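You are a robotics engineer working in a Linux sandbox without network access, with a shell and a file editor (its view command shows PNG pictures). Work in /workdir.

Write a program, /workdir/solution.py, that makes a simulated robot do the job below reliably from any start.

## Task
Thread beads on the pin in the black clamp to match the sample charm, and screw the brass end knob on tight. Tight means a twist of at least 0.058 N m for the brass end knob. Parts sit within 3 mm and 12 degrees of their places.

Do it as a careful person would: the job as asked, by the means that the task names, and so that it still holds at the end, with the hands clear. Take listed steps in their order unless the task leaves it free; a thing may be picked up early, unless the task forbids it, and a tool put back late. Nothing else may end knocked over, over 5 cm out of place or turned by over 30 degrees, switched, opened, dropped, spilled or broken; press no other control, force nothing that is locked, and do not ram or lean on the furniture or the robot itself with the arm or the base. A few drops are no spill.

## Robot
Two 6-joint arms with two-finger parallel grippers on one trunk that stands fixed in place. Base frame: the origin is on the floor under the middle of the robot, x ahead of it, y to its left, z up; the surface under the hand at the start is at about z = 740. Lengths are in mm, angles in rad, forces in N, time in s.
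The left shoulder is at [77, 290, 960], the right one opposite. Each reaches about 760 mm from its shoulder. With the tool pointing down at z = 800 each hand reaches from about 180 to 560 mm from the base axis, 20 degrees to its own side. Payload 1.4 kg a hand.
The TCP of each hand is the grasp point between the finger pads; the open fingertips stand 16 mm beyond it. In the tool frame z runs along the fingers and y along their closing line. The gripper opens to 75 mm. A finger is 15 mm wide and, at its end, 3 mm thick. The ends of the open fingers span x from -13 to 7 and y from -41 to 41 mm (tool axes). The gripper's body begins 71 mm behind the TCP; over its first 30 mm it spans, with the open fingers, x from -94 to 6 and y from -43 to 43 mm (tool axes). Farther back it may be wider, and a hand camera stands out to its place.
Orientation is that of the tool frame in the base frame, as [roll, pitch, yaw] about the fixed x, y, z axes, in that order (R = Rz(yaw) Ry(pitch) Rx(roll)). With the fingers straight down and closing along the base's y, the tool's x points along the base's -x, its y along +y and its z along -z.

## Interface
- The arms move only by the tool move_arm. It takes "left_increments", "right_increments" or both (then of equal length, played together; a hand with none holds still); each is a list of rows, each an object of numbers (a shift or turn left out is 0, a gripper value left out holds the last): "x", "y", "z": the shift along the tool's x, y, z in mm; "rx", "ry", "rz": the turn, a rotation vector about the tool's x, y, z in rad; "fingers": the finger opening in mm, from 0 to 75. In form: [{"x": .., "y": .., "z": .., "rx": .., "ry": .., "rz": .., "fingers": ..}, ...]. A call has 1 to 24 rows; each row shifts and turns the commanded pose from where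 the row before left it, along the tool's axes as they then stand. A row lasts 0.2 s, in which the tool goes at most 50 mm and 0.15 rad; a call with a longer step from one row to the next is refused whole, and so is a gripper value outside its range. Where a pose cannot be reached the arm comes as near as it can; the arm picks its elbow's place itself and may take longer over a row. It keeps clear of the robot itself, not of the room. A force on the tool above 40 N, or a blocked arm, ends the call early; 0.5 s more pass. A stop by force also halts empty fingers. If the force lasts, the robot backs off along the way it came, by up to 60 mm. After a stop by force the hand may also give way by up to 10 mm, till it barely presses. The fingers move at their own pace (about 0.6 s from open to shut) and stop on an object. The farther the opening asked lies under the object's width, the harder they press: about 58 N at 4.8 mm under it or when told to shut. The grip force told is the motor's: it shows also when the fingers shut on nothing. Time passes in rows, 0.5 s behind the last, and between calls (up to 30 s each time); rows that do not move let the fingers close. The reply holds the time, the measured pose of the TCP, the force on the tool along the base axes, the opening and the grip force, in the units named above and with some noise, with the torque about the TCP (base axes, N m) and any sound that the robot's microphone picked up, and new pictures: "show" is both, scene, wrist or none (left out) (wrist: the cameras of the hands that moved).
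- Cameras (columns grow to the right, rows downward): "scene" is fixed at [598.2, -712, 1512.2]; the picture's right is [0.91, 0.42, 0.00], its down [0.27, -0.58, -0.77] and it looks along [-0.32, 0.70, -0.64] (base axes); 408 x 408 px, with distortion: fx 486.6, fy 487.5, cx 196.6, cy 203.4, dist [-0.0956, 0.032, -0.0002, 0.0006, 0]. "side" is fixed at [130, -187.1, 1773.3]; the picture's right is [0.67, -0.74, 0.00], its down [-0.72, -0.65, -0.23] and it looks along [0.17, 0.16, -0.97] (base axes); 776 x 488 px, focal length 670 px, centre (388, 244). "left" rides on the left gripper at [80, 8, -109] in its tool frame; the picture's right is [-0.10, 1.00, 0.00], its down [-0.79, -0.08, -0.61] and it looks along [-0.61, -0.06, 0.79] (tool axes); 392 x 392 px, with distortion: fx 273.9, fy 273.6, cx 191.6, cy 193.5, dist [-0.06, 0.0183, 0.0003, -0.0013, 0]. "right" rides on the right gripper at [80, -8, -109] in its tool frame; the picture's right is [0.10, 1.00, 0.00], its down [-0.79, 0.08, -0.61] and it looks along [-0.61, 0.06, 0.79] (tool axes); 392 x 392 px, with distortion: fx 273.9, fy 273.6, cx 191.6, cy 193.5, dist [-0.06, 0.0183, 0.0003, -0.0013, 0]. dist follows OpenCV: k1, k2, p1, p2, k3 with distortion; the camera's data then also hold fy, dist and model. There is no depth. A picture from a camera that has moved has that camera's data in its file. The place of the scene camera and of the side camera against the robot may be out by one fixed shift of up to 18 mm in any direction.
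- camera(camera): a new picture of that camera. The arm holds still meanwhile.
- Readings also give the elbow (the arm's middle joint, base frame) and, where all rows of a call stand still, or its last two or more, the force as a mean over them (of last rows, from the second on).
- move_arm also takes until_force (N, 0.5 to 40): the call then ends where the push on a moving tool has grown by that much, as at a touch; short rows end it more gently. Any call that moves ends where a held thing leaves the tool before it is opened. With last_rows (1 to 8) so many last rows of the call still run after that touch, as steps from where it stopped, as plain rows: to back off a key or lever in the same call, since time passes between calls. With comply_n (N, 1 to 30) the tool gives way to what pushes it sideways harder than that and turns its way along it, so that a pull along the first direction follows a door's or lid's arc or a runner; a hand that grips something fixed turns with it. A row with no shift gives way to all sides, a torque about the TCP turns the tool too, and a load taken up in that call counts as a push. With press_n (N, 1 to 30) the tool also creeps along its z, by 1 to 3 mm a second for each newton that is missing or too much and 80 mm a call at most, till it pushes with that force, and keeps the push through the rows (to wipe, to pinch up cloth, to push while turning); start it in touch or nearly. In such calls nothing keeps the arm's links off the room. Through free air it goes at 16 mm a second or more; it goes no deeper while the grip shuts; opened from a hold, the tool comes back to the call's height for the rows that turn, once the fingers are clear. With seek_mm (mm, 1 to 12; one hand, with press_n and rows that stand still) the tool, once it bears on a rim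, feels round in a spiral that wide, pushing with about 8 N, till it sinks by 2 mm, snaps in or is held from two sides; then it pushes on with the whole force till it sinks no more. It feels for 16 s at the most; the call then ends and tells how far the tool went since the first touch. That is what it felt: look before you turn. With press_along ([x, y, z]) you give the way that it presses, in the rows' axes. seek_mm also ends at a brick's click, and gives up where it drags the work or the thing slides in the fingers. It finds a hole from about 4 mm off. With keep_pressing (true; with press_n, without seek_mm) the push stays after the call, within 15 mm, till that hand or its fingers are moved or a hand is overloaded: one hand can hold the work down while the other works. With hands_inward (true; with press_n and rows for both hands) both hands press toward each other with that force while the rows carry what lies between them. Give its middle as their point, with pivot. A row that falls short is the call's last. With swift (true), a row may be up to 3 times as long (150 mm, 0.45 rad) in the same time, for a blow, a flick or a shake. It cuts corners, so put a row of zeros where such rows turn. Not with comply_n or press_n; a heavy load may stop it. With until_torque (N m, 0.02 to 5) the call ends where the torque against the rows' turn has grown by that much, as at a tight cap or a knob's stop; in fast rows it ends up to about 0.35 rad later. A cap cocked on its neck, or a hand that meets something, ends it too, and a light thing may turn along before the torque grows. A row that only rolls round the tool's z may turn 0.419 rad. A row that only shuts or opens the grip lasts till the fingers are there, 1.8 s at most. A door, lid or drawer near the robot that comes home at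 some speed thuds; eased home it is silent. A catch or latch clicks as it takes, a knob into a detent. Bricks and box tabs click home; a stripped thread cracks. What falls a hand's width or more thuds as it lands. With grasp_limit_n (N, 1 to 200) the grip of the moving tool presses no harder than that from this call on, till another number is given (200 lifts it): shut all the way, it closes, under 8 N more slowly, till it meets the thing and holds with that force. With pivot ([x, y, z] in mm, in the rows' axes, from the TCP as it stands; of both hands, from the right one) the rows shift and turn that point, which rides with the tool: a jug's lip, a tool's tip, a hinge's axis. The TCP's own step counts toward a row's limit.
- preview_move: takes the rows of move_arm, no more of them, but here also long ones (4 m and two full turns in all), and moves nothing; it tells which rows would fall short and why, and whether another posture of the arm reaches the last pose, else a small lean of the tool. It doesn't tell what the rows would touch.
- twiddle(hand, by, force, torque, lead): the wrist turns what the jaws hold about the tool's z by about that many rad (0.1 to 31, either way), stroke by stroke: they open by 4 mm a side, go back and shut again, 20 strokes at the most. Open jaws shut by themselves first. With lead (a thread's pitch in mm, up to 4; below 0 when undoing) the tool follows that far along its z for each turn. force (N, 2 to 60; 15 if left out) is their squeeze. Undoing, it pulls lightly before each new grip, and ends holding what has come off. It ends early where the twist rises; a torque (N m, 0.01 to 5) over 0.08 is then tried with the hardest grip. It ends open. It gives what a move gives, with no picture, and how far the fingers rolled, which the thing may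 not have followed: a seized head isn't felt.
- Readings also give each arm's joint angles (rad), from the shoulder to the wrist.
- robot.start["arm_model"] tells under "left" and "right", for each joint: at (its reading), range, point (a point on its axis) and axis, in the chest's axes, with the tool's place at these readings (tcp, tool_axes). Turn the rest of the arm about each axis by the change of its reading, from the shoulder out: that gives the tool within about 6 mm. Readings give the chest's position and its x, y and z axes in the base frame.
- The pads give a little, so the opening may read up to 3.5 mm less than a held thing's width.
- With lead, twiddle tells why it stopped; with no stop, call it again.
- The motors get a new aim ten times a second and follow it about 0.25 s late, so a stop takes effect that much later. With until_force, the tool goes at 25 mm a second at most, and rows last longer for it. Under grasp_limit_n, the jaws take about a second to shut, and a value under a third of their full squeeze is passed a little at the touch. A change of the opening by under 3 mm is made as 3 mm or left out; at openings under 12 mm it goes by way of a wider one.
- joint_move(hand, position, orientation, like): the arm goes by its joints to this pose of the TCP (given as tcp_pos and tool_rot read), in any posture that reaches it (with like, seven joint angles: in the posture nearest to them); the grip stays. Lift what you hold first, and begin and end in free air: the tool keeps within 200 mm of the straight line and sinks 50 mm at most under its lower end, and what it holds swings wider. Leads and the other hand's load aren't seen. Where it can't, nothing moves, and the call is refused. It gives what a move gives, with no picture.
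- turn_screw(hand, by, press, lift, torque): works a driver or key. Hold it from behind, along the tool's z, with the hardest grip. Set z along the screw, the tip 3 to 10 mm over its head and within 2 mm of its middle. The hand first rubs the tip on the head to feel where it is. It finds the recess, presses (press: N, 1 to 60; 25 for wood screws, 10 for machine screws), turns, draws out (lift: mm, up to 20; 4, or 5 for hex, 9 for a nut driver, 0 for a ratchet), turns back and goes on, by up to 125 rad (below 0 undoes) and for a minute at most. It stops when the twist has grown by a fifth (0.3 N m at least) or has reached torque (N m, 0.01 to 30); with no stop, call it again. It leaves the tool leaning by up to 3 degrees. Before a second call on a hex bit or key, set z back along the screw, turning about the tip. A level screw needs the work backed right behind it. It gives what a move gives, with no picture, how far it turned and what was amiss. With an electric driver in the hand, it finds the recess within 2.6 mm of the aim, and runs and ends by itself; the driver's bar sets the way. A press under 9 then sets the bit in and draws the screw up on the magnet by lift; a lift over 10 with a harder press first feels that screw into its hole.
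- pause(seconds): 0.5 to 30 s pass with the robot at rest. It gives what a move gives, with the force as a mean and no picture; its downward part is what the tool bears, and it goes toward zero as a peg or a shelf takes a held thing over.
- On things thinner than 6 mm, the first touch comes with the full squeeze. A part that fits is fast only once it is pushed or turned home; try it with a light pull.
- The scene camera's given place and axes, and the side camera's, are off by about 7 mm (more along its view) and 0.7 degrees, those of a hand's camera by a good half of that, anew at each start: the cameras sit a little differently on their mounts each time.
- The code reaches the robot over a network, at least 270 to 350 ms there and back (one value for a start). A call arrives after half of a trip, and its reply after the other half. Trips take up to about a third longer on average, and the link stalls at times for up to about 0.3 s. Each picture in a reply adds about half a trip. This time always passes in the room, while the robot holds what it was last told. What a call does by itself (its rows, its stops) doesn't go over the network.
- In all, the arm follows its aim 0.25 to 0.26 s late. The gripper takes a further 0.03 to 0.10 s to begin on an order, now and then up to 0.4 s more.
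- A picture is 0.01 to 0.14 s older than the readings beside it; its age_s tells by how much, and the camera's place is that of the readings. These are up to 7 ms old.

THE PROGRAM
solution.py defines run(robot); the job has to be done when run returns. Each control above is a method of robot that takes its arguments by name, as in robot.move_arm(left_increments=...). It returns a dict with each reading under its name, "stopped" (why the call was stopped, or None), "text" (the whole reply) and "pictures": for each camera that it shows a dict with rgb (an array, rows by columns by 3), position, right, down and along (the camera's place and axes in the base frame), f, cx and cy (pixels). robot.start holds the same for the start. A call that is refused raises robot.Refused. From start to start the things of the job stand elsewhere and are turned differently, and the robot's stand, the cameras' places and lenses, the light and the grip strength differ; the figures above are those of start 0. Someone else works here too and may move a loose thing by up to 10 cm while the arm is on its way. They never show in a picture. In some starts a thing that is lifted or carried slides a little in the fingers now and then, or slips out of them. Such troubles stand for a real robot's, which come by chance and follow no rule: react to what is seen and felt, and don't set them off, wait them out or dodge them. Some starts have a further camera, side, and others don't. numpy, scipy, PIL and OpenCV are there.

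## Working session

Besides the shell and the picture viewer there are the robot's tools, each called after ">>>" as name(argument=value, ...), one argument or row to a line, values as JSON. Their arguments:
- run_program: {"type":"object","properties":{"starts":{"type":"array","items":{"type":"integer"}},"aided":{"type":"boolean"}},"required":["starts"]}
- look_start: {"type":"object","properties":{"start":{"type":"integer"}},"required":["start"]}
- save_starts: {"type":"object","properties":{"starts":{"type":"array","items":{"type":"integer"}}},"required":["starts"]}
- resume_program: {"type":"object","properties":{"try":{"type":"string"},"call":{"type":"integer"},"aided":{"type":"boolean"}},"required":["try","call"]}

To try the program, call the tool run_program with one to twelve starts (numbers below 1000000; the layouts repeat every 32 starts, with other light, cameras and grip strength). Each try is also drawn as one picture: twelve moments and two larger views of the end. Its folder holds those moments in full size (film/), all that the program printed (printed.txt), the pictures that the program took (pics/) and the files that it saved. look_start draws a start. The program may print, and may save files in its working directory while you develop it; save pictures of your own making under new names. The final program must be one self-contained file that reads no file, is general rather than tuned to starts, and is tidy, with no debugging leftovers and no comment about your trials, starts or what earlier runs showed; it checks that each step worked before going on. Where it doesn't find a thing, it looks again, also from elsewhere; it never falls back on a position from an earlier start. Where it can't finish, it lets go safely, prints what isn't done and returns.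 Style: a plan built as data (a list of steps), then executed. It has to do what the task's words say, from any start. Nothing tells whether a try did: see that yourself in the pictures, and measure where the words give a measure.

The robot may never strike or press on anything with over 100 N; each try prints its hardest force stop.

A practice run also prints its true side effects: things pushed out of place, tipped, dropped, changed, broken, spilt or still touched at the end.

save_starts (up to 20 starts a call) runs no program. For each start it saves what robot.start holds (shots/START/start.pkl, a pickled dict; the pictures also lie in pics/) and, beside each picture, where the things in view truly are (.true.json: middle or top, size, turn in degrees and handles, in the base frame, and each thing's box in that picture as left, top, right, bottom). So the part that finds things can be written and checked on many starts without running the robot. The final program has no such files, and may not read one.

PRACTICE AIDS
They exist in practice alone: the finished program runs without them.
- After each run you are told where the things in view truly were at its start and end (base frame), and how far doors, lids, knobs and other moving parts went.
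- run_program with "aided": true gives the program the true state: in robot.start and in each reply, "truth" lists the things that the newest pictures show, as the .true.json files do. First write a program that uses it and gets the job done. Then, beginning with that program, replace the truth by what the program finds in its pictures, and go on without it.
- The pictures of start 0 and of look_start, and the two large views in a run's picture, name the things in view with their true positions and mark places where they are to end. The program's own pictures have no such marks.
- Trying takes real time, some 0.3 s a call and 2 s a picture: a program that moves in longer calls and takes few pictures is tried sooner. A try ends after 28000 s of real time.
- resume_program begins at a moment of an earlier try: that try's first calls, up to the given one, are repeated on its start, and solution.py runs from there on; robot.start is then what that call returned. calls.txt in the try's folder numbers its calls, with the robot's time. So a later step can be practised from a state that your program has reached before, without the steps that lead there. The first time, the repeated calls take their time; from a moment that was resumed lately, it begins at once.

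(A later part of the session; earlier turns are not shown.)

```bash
        self.send(rows, via=path[-2] if len(path) > 3 else None, **options)

    def line(self, point, axes, held=np.zeros(3), step=20.0):
        """Carry the tool point held to point along a straight line."""
        start = self.point(held)
        count = int(np.linalg.norm(point - start) / step) + 1
        now = self.pose()[1]
        twist = Rotation.from_matrix(now.T @ axes).as_rotvec()
        shares = np.linspace(0, 1, count + 1)[1:, None]
        path = self.solve(start + shares * (point - start),
                          now @ Rotation.from_rotvec(shares * twist).as_matrix(), held)
        if joint_room(path).min() < 0:
            raise Trouble(f"the {self.name} arm cannot reach there")
        self.follow(path, step * 1.5)

    def slopes(self, held):
        """How the tool point held moves with each joint: 3 by 6, mm per rad."""
        return (self.point(held, self.joints + 1e-4 * np.eye(6)) - self.point(held, self.joints)).T / 1e-4

    def settle(self, point, held=np.zeros(3), within=(1.0, 1.0, 1.0), tries=6):
        """Creep up to point by as few joints as will do, for a joint that sticks does not stray.

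        within is the error allowed along x, y and z, or a matrix that maps an error to its share of what is allowed.
        """
        scale = np.diag(1 / np.array(within)) if np.ndim(within) == 1 else within
        last = np.zeros(6)
        for _ in range(tries):
            miss = scale @ (point - self.point(held))
            if np.linalg.norm(miss) < 1:
                return True
            step = fewest_joints(scale @ self.slopes(held), miss)
            way = np.sign(step)
            strain = np.where(way * last > 0, way * (self.command - self.joints), 0)
            goal = self.joints + step + way * np.clip(strain, 0.9 * FRICTION, 2.2 * FRICTION)
            self.send(self.rows(np.linspace(self.command, goal, 3)[1:], 20) + [{}, {}])
            last = way
        return np.linalg.norm(scale @ (point - self.point(held))) < 1

    def relax(self):
        """Take the strain off the joints without moving."""
        self.send(self.rows([self.joints], 30) + [{}])

    def fingers(self, opening, force=None):
        """Open or shut the grip; returns the opening that it gets to."""
        options = {} if force is None else {"grasp_limit_n": force}
        self.send(self.rows([self.joints], 30) + [{"fingers": opening}], **options)
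        self.opening = opening or self.reading("width")
        return self.reading("width")

    def look(self):
        return View(self, self.robot.camera(camera=self.name)["pictures"][self.name])


def fewest_joints(slopes, miss):
    """The joint step that best makes up miss, given each moving joint's jerk."""
    best, least = None, np.inf
    for count in (1, 2, 3):
        for chosen in map(list, itertools.combinations(range(5), count)):
            part = slopes[:, chosen]
            angles = np.linalg.solve(part.T @ part + np.eye(count) / deg(2.5) ** 2, part.T @ miss)
            cost = (np.sum((miss - part @ angles) ** 2) + np.sum((part * JERK[chosen]) ** 2) * 0.5
                    + np.sum((angles / deg(2.5)) ** 2))
            if cost < least:
                best, least = np.zeros(6), cost
                best[chosen] = angles
    return best


E
cat > d_view.py <<'E'
# ---------------------------------------------------------------- pictures

COLOURS = ("red", "teal", "blue", "gold", "cream")


def through_lens(lens, local):
    """Pixels of points given in a camera's axes."""
    depth = np.maximum(local[..., 2], 1.0)
    x, y = np.clip(local[..., 0] / depth, -2, 2), np.clip(local[..., 1] / depth, -2, 2)
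    k1, k2, p1, p2, k3 = lens.get("dist", np.zeros(5))
    r = x * x + y * y
    gain = 1 + r * (k1 + r * (k2 + r * k3))
    return np.stack([lens["cx"] + lens["f"] * (x * gain + 2 * p1 * x * y + p2 * (r + 2 * x * x)),
                     lens["cy"] + lens.get("fy", lens["f"]) * (y * gain + p1 * (r + 2 * y * y) + 2 * p2 * x * y)], -1)


def sample(image, pixels, outside=None):
    """An image's values at pixels, between grid points too."""
    if image.ndim == 3:
        return np.stack([sample(image[..., k], pixels, outside) for k in range(image.shape[2])], -1)
    edge = {"mode": "nearest"} if outside is None else {"cval": outside}
    return map_coordinates(image, [pixels[..., 1], pixels[..., 0]], order=1, output=np.float32, **edge)


def fill_hull(image, pixels, value):
    hull = cv2.convexHull(np.round(pixels * 8).astype(np.int32))
    cv2.fillConvexPoly(image, hull, value, shift=3)


def disc(radius):
    return cv2.getStructuringElement(cv2.MORPH_ELLIPSE, (2 * radius + 1, 2 * radius + 1))


@dataclass(eq=False)
class Blob:
    """A patch of one colour that may be a part."""
    view: "View"
    colour: str
    pixel: np.ndarray
    hull: np.ndarray
    on_board: bool
    yellowness: float

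    @property
    def height(self):
        return (BOARD if self.on_board else TABLE) + 9

    @cached_property
    def bearing(self):
        return self.view.bearings(self.pixel[None])[0]

    def place(self):
        return self.view.on_level(self.pixel[None], self.height)[0]

    def size(self):
        """The diameter, in mm, of a disc that looks as large."""
        far = np.linalg.norm(self.place() - self.view.camera()[0])
        return 2 * np.sqrt(cv2.contourArea(self.hull) / np.pi * self.bearing[2] ** 3) * far / self.view.lens["f"]


class View:
    """A hand camera's picture. Colours are log ratios to the table's, which shade does not change."""

    def __init__(self, arm, picture):
        self.arm, self.lens, self.opening = arm, picture, arm.opening
        self.rgb = np.asarray(picture["rgb"], np.float32)
        given = np.column_stack([picture[k] for k in ("right", "down", "along")])
        axes = Rotation.from_matrix(given).as_matrix() @ arm.camera_axes.T
        self.joints = inverse(arm.side, picture["position"] - axes @ arm.camera_place, axes) + arm.play

    def camera(self):
        return self.arm.camera(self.joints)

    def project(self, points):
        place, axes = self.camera()
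        return through_lens(self.lens, (points - place) @ axes)

    def bearings(self, pixels):
        """Unit directions of pixels, in the camera's axes."""
        lens = self.lens
        matrix = np.array([[lens["f"], 0, lens["cx"]], [0, lens.get("fy", lens["f"]), lens["cy"]], [0, 0, 1]])
        flat = cv2.undistortPoints(np.asarray(pixels, float).reshape(-1, 1, 2), matrix,
                                   np.array(lens.get("dist", np.zeros(5)), float))[:, 0]
        return unit(np.column_stack([flat, np.ones(len(flat))]))

    def rays(self, pixels):
        return self.bearings(pixels) @ self.camera()[1].T

    def on_level(self, pixels, height):
        """Where pixels' rays meet a level plane."""
        place, rays = self.camera()[0], self.rays(pixels)
        return place + rays * ((height - place[2]) / np.minimum(rays[:, 2], -0.02))[:, None]

    def hand_mask(self, margin):
        """Pixels that the hand itself covers, or nearly."""
        mask = np.zeros(self.rgb.shape[:2], np.uint8)
        place, axes = self.arm.mount()
        for piece in hand_pieces(round(self.opening))[:5]:
            between = (piece[:, None] + np.linspace(0, 1, 4)[:, None, None, None] * (piece - piece[:, None]))
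            fill_hull(mask, through_lens(self.lens, (between.reshape(-1, 3) - place) @ axes), 1)
        return cv2.dilate(mask, disc(margin)) > 0

    @cached_property
    def free(self):
        return ~self.hand_mask(4)

    @cached_property
    def light(self):
        return cv2.GaussianBlur(self.rgb, (0, 0), 0.7).max(2)

    @cached_property
    def raw_tint(self):
        logs = np.log(cv2.GaussianBlur(self.rgb, (0, 0), 0.9) + 4)
        return logs[..., ::2] - logs[..., 1:2]

    @cached_property
    def masks(self):
        """Which pixels have which colour."""
        red, blue = np.moveaxis(self.raw_tint - self.arm.table_tint, -1, 0)
        table = (red > -0.12) & (red < 0.05) & (np.abs(blue) < 0.16) & (self.light > 35) & self.free
        bright = np.median(self.light[table]) if table.any() else 150.0
        lit = self.light > 0.14 * bright
        masks = {"red": (red > 0.58) & (blue > -0.3),
                 "teal": (red < -0.2) & (blue < 0.3),
                 "blue": (blue > 0.3) & (red < 0.1) & (blue > 0.3 + red),
                 "gold": (blue < -0.2) & (blue < -0.08 - 1.25 * red),
                 "cream": (red > 0.055) & (red < 0.22) & (blue > -0.14) & (blue < 0.13) & (self.light > 0.3 * bright),
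                 "board": (red > 0.22) & (red < 0.58) & (blue < 0.05) & (blue > -0.08 - 1.25 * red)}
        masks = {name: mask & lit for name, mask in masks.items()}
        return {**masks, "table": table, "black": (self.light < 0.42 * bright) & (red > -0.02) & (red < 0.2) & (blue > 0)}

    @cached_property
    def blobs(self):
        """The bead-sized patches of colour that lie whole on the table or a board."""
        found = []
        for colour in COLOURS:
            mask = self.masks[colour].astype(np.uint8)
            if colour in ("gold", "cream"):
                mask = cv2.morphologyEx(cv2.morphologyEx(mask, cv2.MORPH_CLOSE, disc(1)), cv2.MORPH_OPEN, disc(2))
            for contour in cv2.findContours(mask, cv2.RETR_EXTERNAL, cv2.CHAIN_APPROX_SIMPLE)[0]:
                blob = self.blob(colour, cv2.convexHull(contour)) if 20 < cv2.contourArea(contour) < 4000 else None
                if blob and 10 < blob.size() < 30 and in_work_area(blob.place()):
                    found.append(blob)
        return found

    def blob(self, colour, hull):
        moments = cv2.moments(hull)
        inside = cv2.fillConvexPoly(np.zeros(self.light.shape, np.uint8), hull, 1)
        near = cv2.dilate(inside, disc(3)) > 0
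        ring = (cv2.dilate(inside, disc(6)) > 0) & ~near & self.free
        length, width = sorted(cv2.minAreaRect(hull)[1], reverse=True)
        cut = near[[0, -1]].any() or near[:, [0, -1]].any() or self.hand_mask(0)[inside > 0].any()
        if cut or length > 2.1 * width + 2 or ring.sum() < 10:
            return None
        table, board = self.masks["table"][ring].mean(), self.masks["board"][ring].mean()
        if table + board < 0.62:
            return None
        yellowness = self.arm.table_tint[1] - np.percentile(self.raw_tint[inside > 0, 1], 25)
        return Blob(self, colour, np.array([moments["m10"], moments["m01"]]) / moments["m00"], hull,
                    board > 0.55 * table, yellowness)


def in_work_area(points):
    return ((points[..., :2] > WORK_AREA[0]) & (points[..., :2] < WORK_AREA[1])).all(-1)


def table_tint(views):
    """The table's colour to this camera: the commonest in the middle of the work area."""
    grid = box(np.arange(280, 600, 8), np.arange(-220, 220, 8), [TABLE])
    tints = []
    for view in views:
        pixels = view.project(grid)
        seen = sample(view.free & (view.light > 50) & (view.light < 250), pixels, 0) > 0.9
        tints.append(sample(view.raw_tint, pixels[seen]))
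    tints = np.vstack(tints)
    greenest = tints[tints[:, 0] < np.percentile(tints[:, 0], 70)]
    return np.median(greenest, axis=0)


# ---------------------------------------------------------------- learning the arms' errors

TIP_MARKS = np.array([[3.0, -39.0, 13.0], [3.0, 39.0, 13.0]])   # the open fingertips' ends, as seen
ERROR_SPREAD = np.r_[deg([0.5, 0.6, 0.6, 2.5, 1.5, 2.0]), [12, 8, 8], deg([0.6] * 3), [4, 4, 4]]


def fingertips(views):
    """Pixels of the two open fingertips, from pictures in which only the fingers stand still."""
    arm = views[0].arm
    brightest = np.sort([view.rgb[..., 1] for view in views], axis=0)[-2]
    tips = []
    for column, row in through_lens(views[0].lens, (TIP_MARKS - arm.camera_place) @ arm.camera_axes).astype(int):
        patch = brightest[row - 24:row + 30, column - 30:column + 30]
        dark, light = np.percentile(patch, 3), np.percentile(patch, 65)
        cover = np.clip((light - patch) / (light - dark) * 1.6 - 0.3, 0, 1)
        _, labels = cv2.connectedComponents((cover > 0.5).astype(np.uint8))
        cover *= cv2.dilate((labels == np.bincount(labels[-1], cover[-1] > 0.5).argmax()).astype(np.uint8), disc(2))
        above = np.cumsum(cover.sum(1))
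        cover *= np.clip((60 - above) / np.maximum(cover.sum(1), 1e-3) + 1, 0, 1)[:, None]
        rows, columns = np.indices(cover.shape)
        tips.append([column - 30 + np.average(columns, weights=cover), row - 24 + np.average(rows, weights=cover)])
    return np.array(tips)


def calibrate(arms, views):
    """Choose the arms' errors so that all pictures agree on where the parts and the fingertips are."""
    own = {arm: [view for view in views if view.arm is arm] for arm in arms}
    blobs = {arm: [blob for view in own[arm] for blob in view.blobs] for arm in arms}
    tips = {arm: fingertips([view for view in own[arm] if view.opening == WIDE]) for arm in arms}
    every = [blob for arm in arms for blob in blobs[arm]]
    pairs = np.array([(i, j) for (i, a), (j, b) in itertools.combinations(enumerate(every), 2)
                      if a.colour == b.colour and a.view is not b.view]).reshape(-1, 2)
    if len(pairs) < 20:
        raise Trouble("too few beads are in sight")
    joints = {arm: np.array([blob.view.joints for blob in blobs[arm]]).reshape(-1, 6) for arm in arms}
    bearings = {arm: np.array([blob.bearing for blob in blobs[arm]]).reshape(-1, 3) for arm in arms}
    heights = np.array([blob.height for blob in every])
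    middle = {arm: inverse(arm.side, np.array([380, 150 * arm.side, 850]), aim(0, 0)) for arm in arms}

    def places(errors):
        starts, rays = [], []
        for arm, part in zip(arms, errors.reshape(len(arms), -1)):
            arm.errors = part
            place, axes = arm.camera(joints[arm])
            starts.append(place)
            rays.append(np.einsum("nij,nj->ni", axes, bearings[arm]))
        starts, rays = np.vstack(starts), np.vstack(rays)
        far = (heights - starts[:, 2]) / rays[:, 2]
        return (starts + far[:, None] * rays)[:, :2], far / -rays[:, 2] / 450

    def misfit(errors, chosen, weights):
        spots = places(errors)[0]
        terms = [((spots[chosen[:, 0]] - spots[chosen[:, 1]]) * weights[:, None]).ravel()]
        for arm in arms:
            place, axes = arm.mount()
            terms += [arm.errors / ERROR_SPREAD,
                      (arm.pose(middle[arm])[0] - forward(arm.side, middle[arm])[0]) / 5,
                      (through_lens(own[arm][0].lens, (TIP_MARKS - place) @ axes) - tips[arm]).ravel() / 0.4]
        return np.concatenate(terms)

    errors = np.concatenate([arm.errors for arm in arms])
    for width in (40, 30, 20, 14, 10, 7, 5, 4, 3, 3):
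        spots, blur = places(errors)
        apart = np.linalg.norm(spots[pairs[:, 0]] - spots[pairs[:, 1]], axis=1)
        scatter = np.hypot(blur[pairs[:, 0]], blur[pairs[:, 1]])
        kept = apart < 3 * width
        weights = 1 / (1 + (apart / width) ** 2) / np.hypot(scatter, width / 4) / 2
        errors = least_squares(misfit, errors, args=(pairs[kept], weights[kept]), max_nfev=2,
                               x_scale=np.tile(ERROR_SPREAD, len(arms))).x
    places(errors)


E
cat > ../dev/build.py <<'E'
import glob,sys
src=''.join(open(f).read() for f in sorted(glob.glob('/workdir/src/[a-z]_*.py')))
open('/workdir/dev/core.py','w').write(src.rstrip()+'\n')
E
cd ../dev; python build.py; cat > off.py <<'E'
"""offline helpers"""
import core as C, numpy as np, glob, cv2, pickle, time
from data import loadpic, truth, start
np.set_printoptions(precision=2,suppress=True,linewidth=200)
class Fake:
    def __init__(s,n): s.start=start(n%32)
def arms(n):
    r=Fake(n); return [C.Arm(r,h) for h in C.SIDES]
def views(run,A,sel=slice(1,None)):
    V=[]
    for a in A:
        for f in sorted(glob.glob(f'{run}/pics/*_{a.name}.png'))[sel]:
            v=C.View(a,loadpic(f)); moved=v.joints-a.joints; a.play=np.clip(a.play-moved,-C.PLAY,C.PLAY); a.joints=v.joints.copy(); v.joints=v.joints+a.play; a_play=a.play; a.play=np.zeros(6); V.append(v)
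    return V
COL=dict(red=(255,0,0),teal=(0,255,200),blue=(0,0,255),gold=(255,255,0),cream=(255,0,255))
def draw(v,k=1):
    im=v.rgb.astype(np.uint8).copy()
    cs=cv2.findContours(v.hand_mask(0).astype(np.uint8),cv2.RETR_LIST,cv2.CHAIN_APPROX_NONE)[0]; cv2.drawContours(im,cs,-1,(0,255,0),1)
    for b in v.blobs: cv2.circle(im,tuple(int(x) for x in b.pixel),14,COL[b.colour],1)
    return im
def mont(ims,n,f='/workdir/dev/m.png',k=1):
    ims=[cv2.resize(i,None,fx=k,fy=k,interpolation=cv2.INTER_CUBIC) for i in ims]
    h=max(i.shape[0] for i in ims); w=max(i.shape[1] for i in ims)
    ims=[np.pad(i,((0,h-i.shape[0]),(0,w-i.shape[1]),(0,0))) for i in ims]
    while len(ims)%n: ims.append(ims[0]*0)
    cv2.imwrite(f,np.vstack([np.hstack(ims[i:i+n]) for i in range(0,len(ims),n)])[...,::-1])
E
cat > t10.py <<'E'
from off import *
ims=[]
for s in (0,1,3,5):
    A=arms(s); V=views(f'../runs/011_start{s}',A,slice(1,13)); T=truth(s)
    t=time.process_time()
    for a in A: a.table_tint=C.table_tint([v for v in V if v.arm is a])
    nb=sum(len(v.blobs) for v in V); t1=time.process_time()
    C.calibrate(A,V); print('==',s,nb,'%.1f %.1f'%(t1-t,time.process_time()-t1))
    for a in A: print(a.table_tint,np.degrees(a.errors[:6]),a.errors[6:9],np.degrees(a.errors[9:12]),a.errors[12:],C.fingertips([v for v in V if v.arm is a]).ravel())
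    B=[b for v in V for b in v.blobs]; P=np.array([b.place() for b in B]); used=np.zeros(len(B),bool)
    for n,t in T.items():
        if n.endswith('bead') or 'knob' in n:
            m=np.linalg.norm(P[:,:2]-t['centre'][:2],axis=1)<15; used|=m; bs=[b for b,k in zip(B,m) if k]
            if bs: print('  %-18s'%n,m.sum(),(P[m]-t['centre']).mean(0),P[m].std(0),set(b.colour for b in bs),'size %.1f %.1f'%(np.mean([b.size() for b in bs]),np.std([b.size() for b in bs])),'yel %.2f'%np.median([b.yellowness for b in bs]))
    print('  stray',[(b.colour,p[:2].round().tolist()) for b,p,u in zip(B,P,used) if not u])
    ims+=[draw(v) for v in V[2::6]]
mont(ims,4)
E
timeout 500 python t10.py
```

```text
== 0 234 1.4 0.9
[-0.03 -0.13] [ 0.08  0.35 -0.11  0.43  0.69  2.42] [-0.37  0.85 -1.83] [-0.37  0.27  0.32] [-0.35 -0.67 -2.01] [118.75 170.21 265.18 157.2 ]
[-0.03 -0.13] [-0.23  0.28 -0.39 -2.42  2.05  3.4 ] [-7.02 -6.06 -2.8 ] [-0.26 -0.36 -0.28] [-2.93 -0.72  1.98] [119.   157.73 270.26 170.86]
  red round bead     9 [-1.05 -1.34  0.  ] [0.52 0.61 0.  ] {'red'} size 16.3 0.7 yel -0.04
  cream cube bead    11 [-7.55  3.02  1.  ] [1.86 3.03 0.  ] {'cream'} size 12.1 1.2 yel 0.11
  teal barrel bead   15 [-1.85  1.22 -2.  ] [1.33 1.84 0.  ] {'teal'} size 14.0 1.0 yel 0.01
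  yellow round bead  14 [-4.94  0.95  0.  ] [1.81 2.38 0.  ] {'gold'} size 17.7 2.4 yel 0.74
  blue cube bead     22 [-0.82 -0.12  1.  ] [1.51 0.94 0.  ] {'blue'} size 17.0 0.5 yel -0.43
  cream round bead   3 [-0.44 -3.98  0.  ] [0.4  2.33 0.  ] {'cream'} size 18.5 0.8 yel 0.09
  brass end knob     9 [-7.31  4.23  1.  ] [1.93 1.45 0.  ] {'gold'} size 11.2 1.1 yel 0.53
  teal round bead    20 [-1.66 -0.44  0.  ] [1.59 0.99 0.  ] {'teal'} size 15.6 1.1 yel -0.01
  red cube bead      20 [-1.02 -0.22  1.  ] [1.41 1.   0.  ] {'red'} size 18.0 1.2 yel 0.16
  stray [('red', [512.0, 59.0]), ('gold', [576.0, -45.0]), ('red', [520.0, 86.0]), ('blue', [335.0, -124.0]), ('cream', [361.0, -14.0]), ('cream', [359.0, 62.0]), ('red', [526.0, 78.0]), ('blue', [337.0, -125.0]), ('gold', [633.0, 31.0]), ('cream', [359.0, -16.0]), ('cream', [359.0, 64.0]), ('red', [513.0, 75.0]), ('gold', [584.0, 17.0]), ('cream', [641.0, -28.0]), ('cream', [409.0, -87.0]), ('cream', [540.0, 56.0]), ('cream', [467.0, 88.0]), ('cream', [362.0, 61.0]), ('red', [521.0, 95.0]), ('blue', [337.0, -122.0]), ('gold', [616.0, 106.0]), ('cream', [360.0, 60.0]), ('cream', [361.0, -18.0]), ('red', [521.0, 93.0]), ('blue', [335.0, -124.0]), ('gold', [615.0, 106.0]), ('cream', [359.0, 58.0]), ('cream', [361.0, -18.0]), ('red', [521.0, 97.0]), ('blue', [338.0, -119.0]), ('gold', [614.0, 112.0]), ('cream', [360.0, 62.0]), ('cream', [362.0, -16.0]), ('red', [513.0, 69.0]), ('blue', [336.0, -126.0]), ('gold', [577.0, -17.0]), ('cream', [539.0, 36.0]), ('red', [522.0, 95.0]), ('blue', [337.0, -122.0]), ('gold', [621.0, 104.0]), ('cream', [700.0, 116.0]), ('cream', [358.0, 60.0]), ('cream', [359.0, -18.0]), ('red', [516.0, 99.0]), ('blue', [337.0, -122.0]), ('cream', [363.0, -18.0]), ('cream', [362.0, 60.0]), ('red', [508.0,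 80.0]), ('gold', [565.0, 38.0]), ('cream', [479.0, 71.0]), ('red', [520.0, 67.0]), ('teal', [577.0, 13.0]), ('gold', [607.0, -17.0]), ('cream', [678.0, -85.0]), ('cream', [551.0, 40.0]), ('cream', [360.0, 69.0]), ('red', [520.0, 108.0]), ('blue', [338.0, -122.0]), ('gold', [605.0, 164.0]), ('cream', [463.0, 100.0]), ('cream', [359.0, 59.0]), ('cream', [361.0, -22.0]), ('cream', [299.0, 110.0]), ('red', [524.0, 116.0]), ('teal', [590.0, 167.0]), ('blue', [338.0, -120.0]), ('gold', [625.0, 194.0]), ('cream', [696.0, 250.0]), ('cream', [558.0, 143.0]), ('cream', [359.0, 57.0]), ('cream', [360.0, -23.0]), ('cream', [358.0, -21.0]), ('cream', [356.0, 58.0]), ('red', [515.0, 118.0]), ('teal', [565.0, 175.0]), ('blue', [337.0, -121.0]), ('cream', [541.0, 148.0]), ('cream', [363.0, -26.0]), ('red', [520.0, 96.0]), ('cream', [365.0, -19.0]), ('cream', [361.0, 60.0]), ('red', [526.0, 92.0]), ('gold', [617.0, 105.0]), ('cream', [365.0, 57.0]), ('red', [514.0, 98.0]), ('cream', [357.0, 61.0]), ('red', [515.0, 107.0]), ('gold', [690.0, 235.0]), ('gold', [588.0, 160.0]), ('cream', [540.0, 126.0]), ('cream', [363.0, 59.0]), ('red', [522.0, 116.0]), ('blue', [337.0, -120.0]), ('gold', [621.0, 194.0]), ('cream', [689.0, 255.0]), ('cream', [556.0, 144.0]), ('cream', [358.0, 57.0]), ('cream', [359.0, -24.0]), ('red', [522.0, 123.0]), ('blue', [337.0, -121.0]), ('gold', [622.0, 225.0]), ('cream', [555.0, 157.0]), ('cream', [358.0, 57.0]), ('cream', [360.0, -27.0]), ('red', [546.0, 150.0]), ('blue', [338.0, -120.0]), ('cream', [575.0, 183.0]), ('cream', [360.0, -28.0]), ('gold', [639.0, 137.0]), ('cream', [359.0, 61.0]), ('cream', [360.0, -18.0])]
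== 1 231 1.3 1.0
[-0.05 -0.09] [-0.48  0.42 -0.26 -1.86  0.87 -1.63] [-9.59  4.74 -0.38] [-0.07  0.59  0.39] [-0.78  1.01  2.33] [112.12 175.74 262.14 162.57]
[-0.02 -0.13] [ 0.36 -0.14 -0.54  5.01 -1.41  1.98] [ 16.31   4.21 -11.87] [-0.14  0.57  0.36] [ 0.5  -4.61 -1.78] [123.37 161.51 269.08 172.76]
  red round bead     8 [-7.73  7.02  0.  ] [1.6  2.22 0.  ] {'red'} size 13.6 1.4 yel -0.03
  cream cube bead    15 [-1.17  5.4   1.  ] [0.82 2.12 0.  ] {'cream'} size 20.3 2.5 yel 0.05
  teal barrel bead   21 [-1.07  5.33 -2.  ] [1.82 1.62 0.  ] {'teal'} size 13.2 1.0 yel -0.04
  yellow round bead  18 [-5.57  3.79  0.  ] [2.79 1.93 0.  ] {'gold'} size 18.8 1.9 yel 0.80
  blue cube bead     20 [-1.21  5.01  1.  ] [1.73 1.12 0.  ] {'blue'} size 16.5 0.7 yel -0.43
  cream round bead   23 [-4.8   5.18  0.  ] [2.3  2.38 0.  ] {'cream'} size 17.7 1.3 yel 0.05
  brass end knob     8 [-5.51  4.46  1.  ] [3.01 1.84 0.  ] {'gold'} size 11.5 1.8 yel 0.56
  blue barrel bead   19 [-0.63  5.32 -2.  ] [1.74 1.53 0.  ] {'blue'} size 12.1 0.8 yel -0.60
  red cube bead      19 [-1.2   4.86  1.  ] [2.03 1.55 0.  ] {'red'} size 18.7 0.9 yel 0.19
  teal round bead    17 [-1.62  4.18  0.  ] [2.3  1.33 0.  ] {'teal'} size 15.1 0.9 yel -0.03
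  stray [('gold', [684.0, 58.0]), ('cream', [458.0, 121.0]), ('cream', [454.0, 38.0]), ('cream', [454.0, 39.0]), ('cream', [455.0, 117.0]), ('cream', [455.0, 40.0]), ('cream', [458.0, 118.0]), ('red', [611.0, 175.0]), ('gold', [737.0, 207.0]), ('cream', [655.0, 187.0]), ('cream', [454.0, 113.0]), ('cream', [454.0, 37.0]), ('red', [610.0, 174.0]), ('gold', [733.0, 208.0]), ('cream', [652.0, 186.0]), ('cream', [454.0, 111.0]), ('cream', [453.0, 34.0]), ('red', [614.0, 181.0]), ('gold', [740.0, 217.0]), ('cream', [658.0, 194.0]), ('cream', [457.0, 117.0]), ('cream', [456.0, 40.0]), ('red', [600.0, 147.0]), ('cream', [461.0, 119.0]), ('cream', [454.0, 114.0]), ('cream', [453.0, 37.0]), ('red', [604.0, 181.0]), ('gold', [702.0, 227.0]), ('cream', [639.0, 198.0]), ('cream', [457.0, 34.0]), ('cream', [457.0, 113.0]), ('red', [595.0, 158.0]), ('cream', [459.0, 38.0]), ('cream', [459.0, 116.0]), ('red', [606.0, 146.0]), ('gold', [719.0, 77.0]), ('cream', [647.0, 121.0]), ('cream', [455.0, 122.0]), ('cream', [455.0, 30.0]), ('cream', [571.0, 147.0]), ('cream', [456.0, 29.0]), ('cream', [452.0, 32.0]), ('cream', [455.0, 112.0]), ('cream', [457.0, 27.0]), ('cream', [456.0, 35.0]), ('cream', [457.0, 114.0]), ('cream', [463.0, 32.0]), ('cream', [464.0, 111.0]), ('cream', [452.0, 38.0]), ('cream', [453.0, 116.0]), ('red', [604.0, 192.0]), ('cream', [636.0, 219.0]), ('cream', [550.0, 170.0]), ('cream', [564.0, 139.0]), ('cream', [459.0, 32.0]), ('cream', [455.0, 111.0]), ('cream', [455.0, 30.0]), ('cream', [455.0, 27.0]), ('cream', [453.0, 25.0]), ('red', [618.0, 187.0]), ('cream', [663.0, 209.0]), ('cream', [455.0, 113.0]), ('cream', [454.0, 35.0])]
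== 3 203 1.2 0.9
[-0.11 -0.07] [-0.08  0.51 -0.72 -0.79 -0.36 -0.54] [-4.65  1.98 -0.61] [-0.28  0.36 -0.06] [1.89 2.17 2.16] [112.67 178.32 260.86 166.56]
[-0.14 -0.07] [ 0.11  0.34 -0.72 -2.09 -1.    0.02] [-10.44  -1.41  -0.98] [-0.25  0.07 -0.24] [-3.29 -2.4  -1.71] [121.48 153.7  269.95 166.91]
  red round bead     4 [-0.69 -1.22  0.  ] [0.65 0.95 0.  ] {'red'} size 15.4 1.5 yel -0.06
  cream cube bead    23 [ 1.12 -1.11  1.  ] [1.48 1.22 0.  ] {'cream'} size 20.0 0.8 yel 0.04
  teal barrel bead   5 [ 1.06 -2.55 -2.  ] [0.82 2.47 0.  ] {'teal'} size 14.6 0.6 yel -0.04
  yellow round bead  19 [ 0.15 -0.57  0.  ] [1.29 1.14 0.  ] {'gold'} size 18.6 0.8 yel 0.95
  blue cube bead     22 [ 1.26 -1.    1.  ] [1.43 1.06 0.  ] {'blue'} size 17.3 0.6 yel -0.43
  cream round bead   17 [ 0.68 -2.38  0.  ] [1.53 2.47 0.  ] {'cream'} size 18.2 1.7 yel 0.06
  blue barrel bead   12 [ 2.21 -1.68 -2.  ] [1.08 1.48 0.  ] {'blue'} size 13.0 0.5 yel -0.64
  red cube bead      16 [ 1.36 -0.46  1.  ] [1.64 1.15 0.  ] {'red'} size 19.2 0.7 yel 0.17
  teal round bead    19 [ 1.13 -1.28  0.  ] [1.65 1.27 0.  ] {'teal'} size 15.1 1.2 yel -0.04
  stray [('cream', [462.0, 17.0]), ('cream', [455.0, -66.0]), ('cream', [457.0, 13.0]), ('cream', [235.0, 184.0]), ('cream', [730.0, -130.0]), ('cream', [604.0, -69.0]), ('cream', [456.0, -66.0]), ('cream', [458.0, 14.0]), ('red', [664.0, -98.0]), ('cream', [701.0, -133.0]), ('cream', [460.0, 15.0]), ('cream', [458.0, 10.0]), ('cream', [457.0, -69.0]), ('cream', [458.0, 8.0]), ('cream', [457.0, -71.0]), ('cream', [460.0, 13.0]), ('cream', [460.0, -66.0]), ('red', [666.0, -112.0]), ('teal', [735.0, -203.0]), ('cream', [702.0, -159.0]), ('cream', [463.0, 16.0]), ('red', [672.0, -77.0]), ('cream', [457.0, 10.0]), ('cream', [455.0, -69.0]), ('red', [666.0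, -71.0]), ('cream', [706.0, -79.0]), ('cream', [461.0, 9.0]), ('cream', [461.0, -70.0]), ('cream', [605.0, -70.0]), ('cream', [456.0, -68.0]), ('cream', [461.0, 15.0]), ('cream', [715.0, -152.0]), ('cream', [459.0, 19.0]), ('cream', [243.0, -198.0]), ('cream', [459.0, 6.0]), ('cream', [459.0, -73.0]), ('red', [673.0, -56.0]), ('cream', [723.0, -48.0]), ('cream', [458.0, 7.0]), ('cream', [457.0, -72.0]), ('cream', [455.0, -71.0]), ('cream', [455.0, 7.0]), ('cream', [461.0, 7.0]), ('cream', [460.0, -74.0]), ('cream', [458.0, -70.0]), ('cream', [459.0, 10.0]), ('cream', [725.0, -96.0]), ('cream', [462.0, -73.0]), ('cream', [464.0, 7.0]), ('red', [665.0, -71.0]), ('cream', [596.0, -58.0]), ('cream', [456.0, -67.0]), ('cream', [457.0, 12.0]), ('red', [666.0, -65.0]), ('cream', [461.0, 9.0]), ('cream', [461.0, -71.0]), ('cream', [608.0, -59.0]), ('cream', [457.0, 6.0]), ('cream', [457.0, -73.0]), ('cream', [604.0, -56.0]), ('cream', [457.0, 5.0]), ('cream', [457.0, -75.0]), ('cream', [616.0, -52.0]), ('cream', [457.0, -76.0]), ('cream', [458.0, 10.0]), ('cream', [458.0, -69.0])]
== 5 193 1.2 0.8
[-0.04 -0.13] [-0.    0.37 -0.58  4.23  0.85  0.79] [13.31 -1.52 -7.13] [-0.34  0.5   0.03] [-0.94  0.15 -2.8 ] [116.31 168.3  262.31 156.24]
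[-0.06 -0.13] [ 0.09  0.19 -0.68 -1.24 -0.22  1.  ] [-9.25 -5.59 -3.43] [-0.27 -0.48 -0.31] [ 6.74 -1.83 -5.36] [125.55 166.12 265.35 178.1 ]
  red round bead     7 [-1.74 -0.6   0.  ] [1.8  1.58 0.  ] {'red'} size 15.6 1.0 yel -0.05
  cream cube bead    12 [-0.19 -3.03  1.  ] [2.33 1.84 0.  ] {'cream'} size 19.5 0.9 yel 0.07
  teal barrel bead   20 [ 0.61 -3.18 -2.  ] [1.71 1.57 0.  ] {'teal'} size 14.0 0.8 yel -0.03
  yellow round bead  13 [-2.47 -4.05  0.  ] [2.23 2.09 0.  ] {'gold'} size 18.5 1.9 yel 0.80
  blue cube bead     20 [-1.45 -1.91  1.  ] [1.52 1.13 0.  ] {'blue'} size 16.6 1.0 yel -0.43
  cream round bead   4 [-7.46  1.8   0.  ] [1.2  0.71 0.  ] {'cream'} size 15.4 0.3 yel 0.04
  brass end knob     11 [-4.71  1.16  1.  ] [2.28 2.23 0.  ] {'gold'} size 13.0 1.6 yel 0.52
  red cube bead      21 [-0.8  -2.73  1.  ] [1.83 1.49 0.  ] {'red'} size 18.6 0.9 yel 0.18
  blue barrel bead   10 [ 1.17 -1.59 -2.  ] [1.8  2.16 0.  ] {'blue'} size 12.0 0.8 yel -0.62
  teal round bead    21 [-1.42 -3.39  0.  ] [1.98 1.49 0.  ] {'teal'} size 14.5 1.3 yel -0.03
  stray [('cream', [509.0, 14.0]), ('cream', [503.0, -68.0]), ('cream', [504.0, 12.0]), ('cream', [431.0, -312.0]), ('cream', [648.0, -51.0]), ('cream', [505.0, -68.0]), ('cream', [508.0, 12.0]), ('cream', [508.0, 14.0]), ('cream', [270.0, 197.0]), ('cream', [289.0, 273.0]), ('cream', [504.0, -69.0]), ('cream', [506.0, 6.0]), ('cream', [506.0, -72.0]), ('cream', [507.0, 11.0]), ('cream', [507.0, -67.0]), ('cream', [513.0, 13.0]), ('cream', [503.0, 8.0]), ('cream', [671.0, -69.0]), ('cream', [663.0, -330.0]), ('cream', [642.0, -41.0]), ('cream', [509.0, 7.0]), ('cream', [509.0, -71.0]), ('cream', [507.0, -71.0]), ('cream', [509.0, 12.0]), ('cream', [507.0, 19.0]), ('cream', [506.0, 4.0]), ('cream', [506.0, -74.0]), ('red',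 [718.0, -28.0]), ('cream', [773.0, -15.0]), ('cream', [504.0, 5.0]), ('cream', [505.0, -73.0]), ('cream', [501.0, -72.0]), ('cream', [501.0, 6.0]), ('cream', [506.0, 5.0]), ('cream', [506.0, -75.0]), ('red', [728.0, -50.0]), ('cream', [506.0, 8.0]), ('red', [723.0, -54.0]), ('cream', [510.0, 5.0]), ('red', [723.0, -46.0]), ('cream', [502.0, 12.0]), ('cream', [509.0, 8.0]), ('cream', [508.0, -71.0]), ('red', [716.0, -27.0]), ('cream', [636.0, -41.0]), ('cream', [503.0, 4.0]), ('cream', [504.0, -74.0]), ('cream', [769.0, 5.0]), ('cream', [646.0, -34.0]), ('cream', [503.0, 4.0]), ('cream', [503.0, -76.0]), ('cream', [653.0, -24.0]), ('cream', [504.0, -76.0]), ('cream', [505.0, -69.0])]
```

```bash
cd /workdir; ls; ls src dev runs; wc -l src/*.py; cat src/a_head.py src/b_geom.py
```

```text
dev
pics
runs
shots
solution.py
src
start0
dev:
__pycache__
arm.py
build.py
cal1.pkl
cal1.py
cal2.py
cam.py
core.py
crops.py
data.py
kin.py
kin0.py
m.png
m1.png
m2.png
m3.png
mock.py
mont.py
mp.py
off.py
summ.py
summ.txt
t1.py
t10.py
t2.py
t3.py
t4.py
t5.py
t6.py
t7.py
t8.py
t9.py

runs:
003_start0
004_start1
004_start9
005_start0
006_start0
007_start0
008_start0
009_start0
010_start0
011_start0
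011_start1
011_start3
011_start5
012_start3

src:
a_head.py
b_geom.py
c_arm.py
d_view.py
   24 src/a_head.py
  141 src/b_geom.py
  174 src/c_arm.py
  251 src/d_view.py
  590 total
"""Thread beads on the clamped pin to match the sample charm and screw the end knob on tight.

Lengths are in mm, angles in rad, forces in N. Poses are true poses in the base frame:
each arm's readings are corrected by errors that it learns from its own camera.
"""
import itertools
from dataclasses import dataclass, field
from functools import cached_property, lru_cache

import cv2
import numpy as np
from scipy.ndimage import map_coordinates
from scipy.optimize import least_squares
from scipy.spatial import ConvexHull
from scipy.spatial.transform import Rotation

deg = np.radians
UP = np.array([0.0, 0.0, 1.0])


class Trouble(Exception):
    """A step could not be done, or its check failed."""


# ---------------------------------------------------------------- the things of the job

TABLE = 740.0
BOARD = TABLE + 8           # top of a bead board
COLLAR = TABLE + 43         # where the first bead rests on the pin
PIN_TIP = TABLE + 160
SAMPLE_TOP = TABLE + 171
WORK_AREA = np.array([[130.0, -420.0], [740.0, 420.0]])


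def ball(radius, low, high):
    heights = np.linspace(low, high, 25)
    return np.column_stack([np.sqrt(radius ** 2 - heights ** 2), heights])


@dataclass(frozen=True, eq=False)
class Shape:
    name: str
    width: float
    below: float                # from the middle down to the foot
    above: float
    profile: np.ndarray = None  # radius and height of a turned shape; None for the cube

    def reach(self, normals, axes):
        """How far the shape, turned by axes, reaches from its middle along unit normals."""
        local = normals @ axes
        if self.profile is None:
            return (self.below - 0.8) * np.abs(local).sum(-1) + 0.8
        across = np.hypot(local[..., 0], local[..., 1])
        return (np.stack([across, local[..., 2]], -1) @ self.profile.T).max(-1)

    def corners(self):
        """Points whose hull is the upright shape."""
        if self.profile is None:
            return (self.below - 0.3) * np.array(list(itertools.product((-1, 1), repeat=3)))
        return np.array([(r * np.cos(a), r * np.sin(a), z)
                         for r, z in self.profile[::3] for a in deg(np.arange(0, 360, 20))])


ROUND = Shape("round", 22, 9.5, 9.5, ball(11, -9.5, 9.5))
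CUBE = Shape("cube", 16, 8, 8)
BARREL = Shape("barrel", 15, 11, 11, ball(13.5, -11, 11) * [7.5 / 13.5, 1])
KNOB = Shape("knob", 17, 8, 8.5, ball(8.5, -8, 8.5))
BEAD_SHAPES = (ROUND, CUBE, BARREL)


# ---------------------------------------------------------------- the arms' geometry

SIDES = {"left": 1.0, "right": -1.0}
LINKS = (((0, 0, 0), 2), ((20, 0, 0), 1), ((0, 0, 264), 1), ((245, 0, 60), 1),
         ((0, 0, -74), 0), ((0, 0, 0), 2))     # offset to each joint, and its axis
WRIST_TO_TCP = np.array([44.0, 0.0, 166.3])
FINGERS_DOWN = np.diag([-1.0, 1.0, -1.0])
LOWEST = np.array([-2.583, -1.536, -1.03, -3.107, -1.536, -2.059])
HIGHEST = np.array([2.583, 2.059, 1.483, -0.035, 1.536, 2.059])
BEAM_FRONT, BEAM_TOP = 160.0, 852.0             # the platform that carries the arms


def unit(vectors):
    return vectors / np.linalg.norm(vectors, axis=-1, keepdims=True)


def wrap(angle, period=2 * np.pi):
    return (angle + period / 2) % period - period / 2


def turn(axis, angle):
    """Rotation matrices about the x, y or z axis (0, 1, 2)."""
    matrix = np.zeros(np.shape(angle) + (3, 3))
    i, j = (axis + 1) % 3, (axis + 2) % 3
    matrix[..., axis, axis] = 1
    matrix[..., i, i] = matrix[..., j, j] = np.cos(angle)
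    matrix[..., j, i] = np.sin(angle)
    matrix[..., i, j] = -np.sin(angle)
    return matrix


def aim(yaw, pitch):
    """Tool axes with a level closing line, the fingers leaning by pitch toward yaw."""
    return turn(2, yaw) @ turn(1, -np.asarray(pitch)) @ FINGERS_DOWN


def shoulder(side):
    return np.array([60.0, 300.0 * side, 960.0])


def chain(side, joints):
    """The places of the six joints, and the TCP's place and axes."""
    place, axes, places = shoulder(side), np.eye(3), []
    for (offset, axis), angle in zip(LINKS, np.moveaxis(joints, -1, 0)):
        place = place + axes @ np.array(offset, float)
        axes = axes @ turn(axis, angle)
        places.append(place)
    axes = axes @ FINGERS_DOWN
    return places, place + axes @ WRIST_TO_TCP, axes


def forward(side, joints):
    return chain(side, joints)[1:]


def inverse(side, place, axes):
    """Joint angles for TCP poses; NaN where a pose is too far."""
    wrist = place - axes @ WRIST_TO_TCP - shoulder(side)
    swing = np.arctan2(wrist[..., 1], wrist[..., 0])
    rest = turn(2, -swing) @ axes @ FINGERS_DOWN
    nod = np.arctan2(rest[..., 0, 2], rest[..., 2, 2])
    out = np.hypot(wrist[..., 0], wrist[..., 1]) - 20 + 74 * np.sin(nod)
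    up = wrist[..., 2] + 74 * np.cos(nod)
    upper, lower = 264.0, np.hypot(245, 60)
    cosine = (out ** 2 + up ** 2 - upper ** 2 - lower ** 2) / (2 * upper * lower)
    bend = np.arccos(np.where(np.abs(cosine) <= 1, cosine, np.nan))
    lean = np.arctan2(out, up) - np.arctan2(lower * np.sin(bend), upper + lower * np.cos(bend))
    elbow = bend - np.arctan2(245, 60)
    return np.stack([swing, lean, elbow, nod - lean - elbow,
                     -np.arcsin(np.clip(rest[..., 1, 2], -1, 1)),
                     np.arctan2(rest[..., 1, 0], rest[..., 1, 1])], -1)


def joint_room(joints):
    """The least angle left to a joint's limit; below zero where out of reach."""
    return np.nan_to_num(np.minimum(joints - LOWEST, HIGHEST - joints).min(-1), nan=-1.0)


def box(xs, ys, zs):
    return np.array(list(itertools.product(xs, ys, zs)), float)


@lru_cache(None)
def hand_pieces(opening):
    """The hand as convex pieces, each given by its corners in tool axes; the fingers first."""
    tip = [(7, 3, 16), (-6, 3, 16), (7, 14, -30), (-55, 20, -30)]
    root = [(7, 14, -30), (-55, 20, -30), (7, 33, -60), (-96, 33, -50), (7, 33, -71), (-96, 33, -71)]
    fingers = [np.array([(x, side * (opening / 2 + y), z) for x, thick, z in piece for y in (0, thick)])
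               for piece in (tip, root) for side in (-1, 1)]
    return fingers + [box((-94, 7), (-45, 45), (-101, -58)),       # rails
                      box((-96, -10), (-34, 34), (-150, -101)),    # motor
                      box((-120, 10), (-60, 60), (-215, -150)),    # wrist
                      box((-10, 102), (-22, 22), (-140, -102))]    # camera on its stick
```

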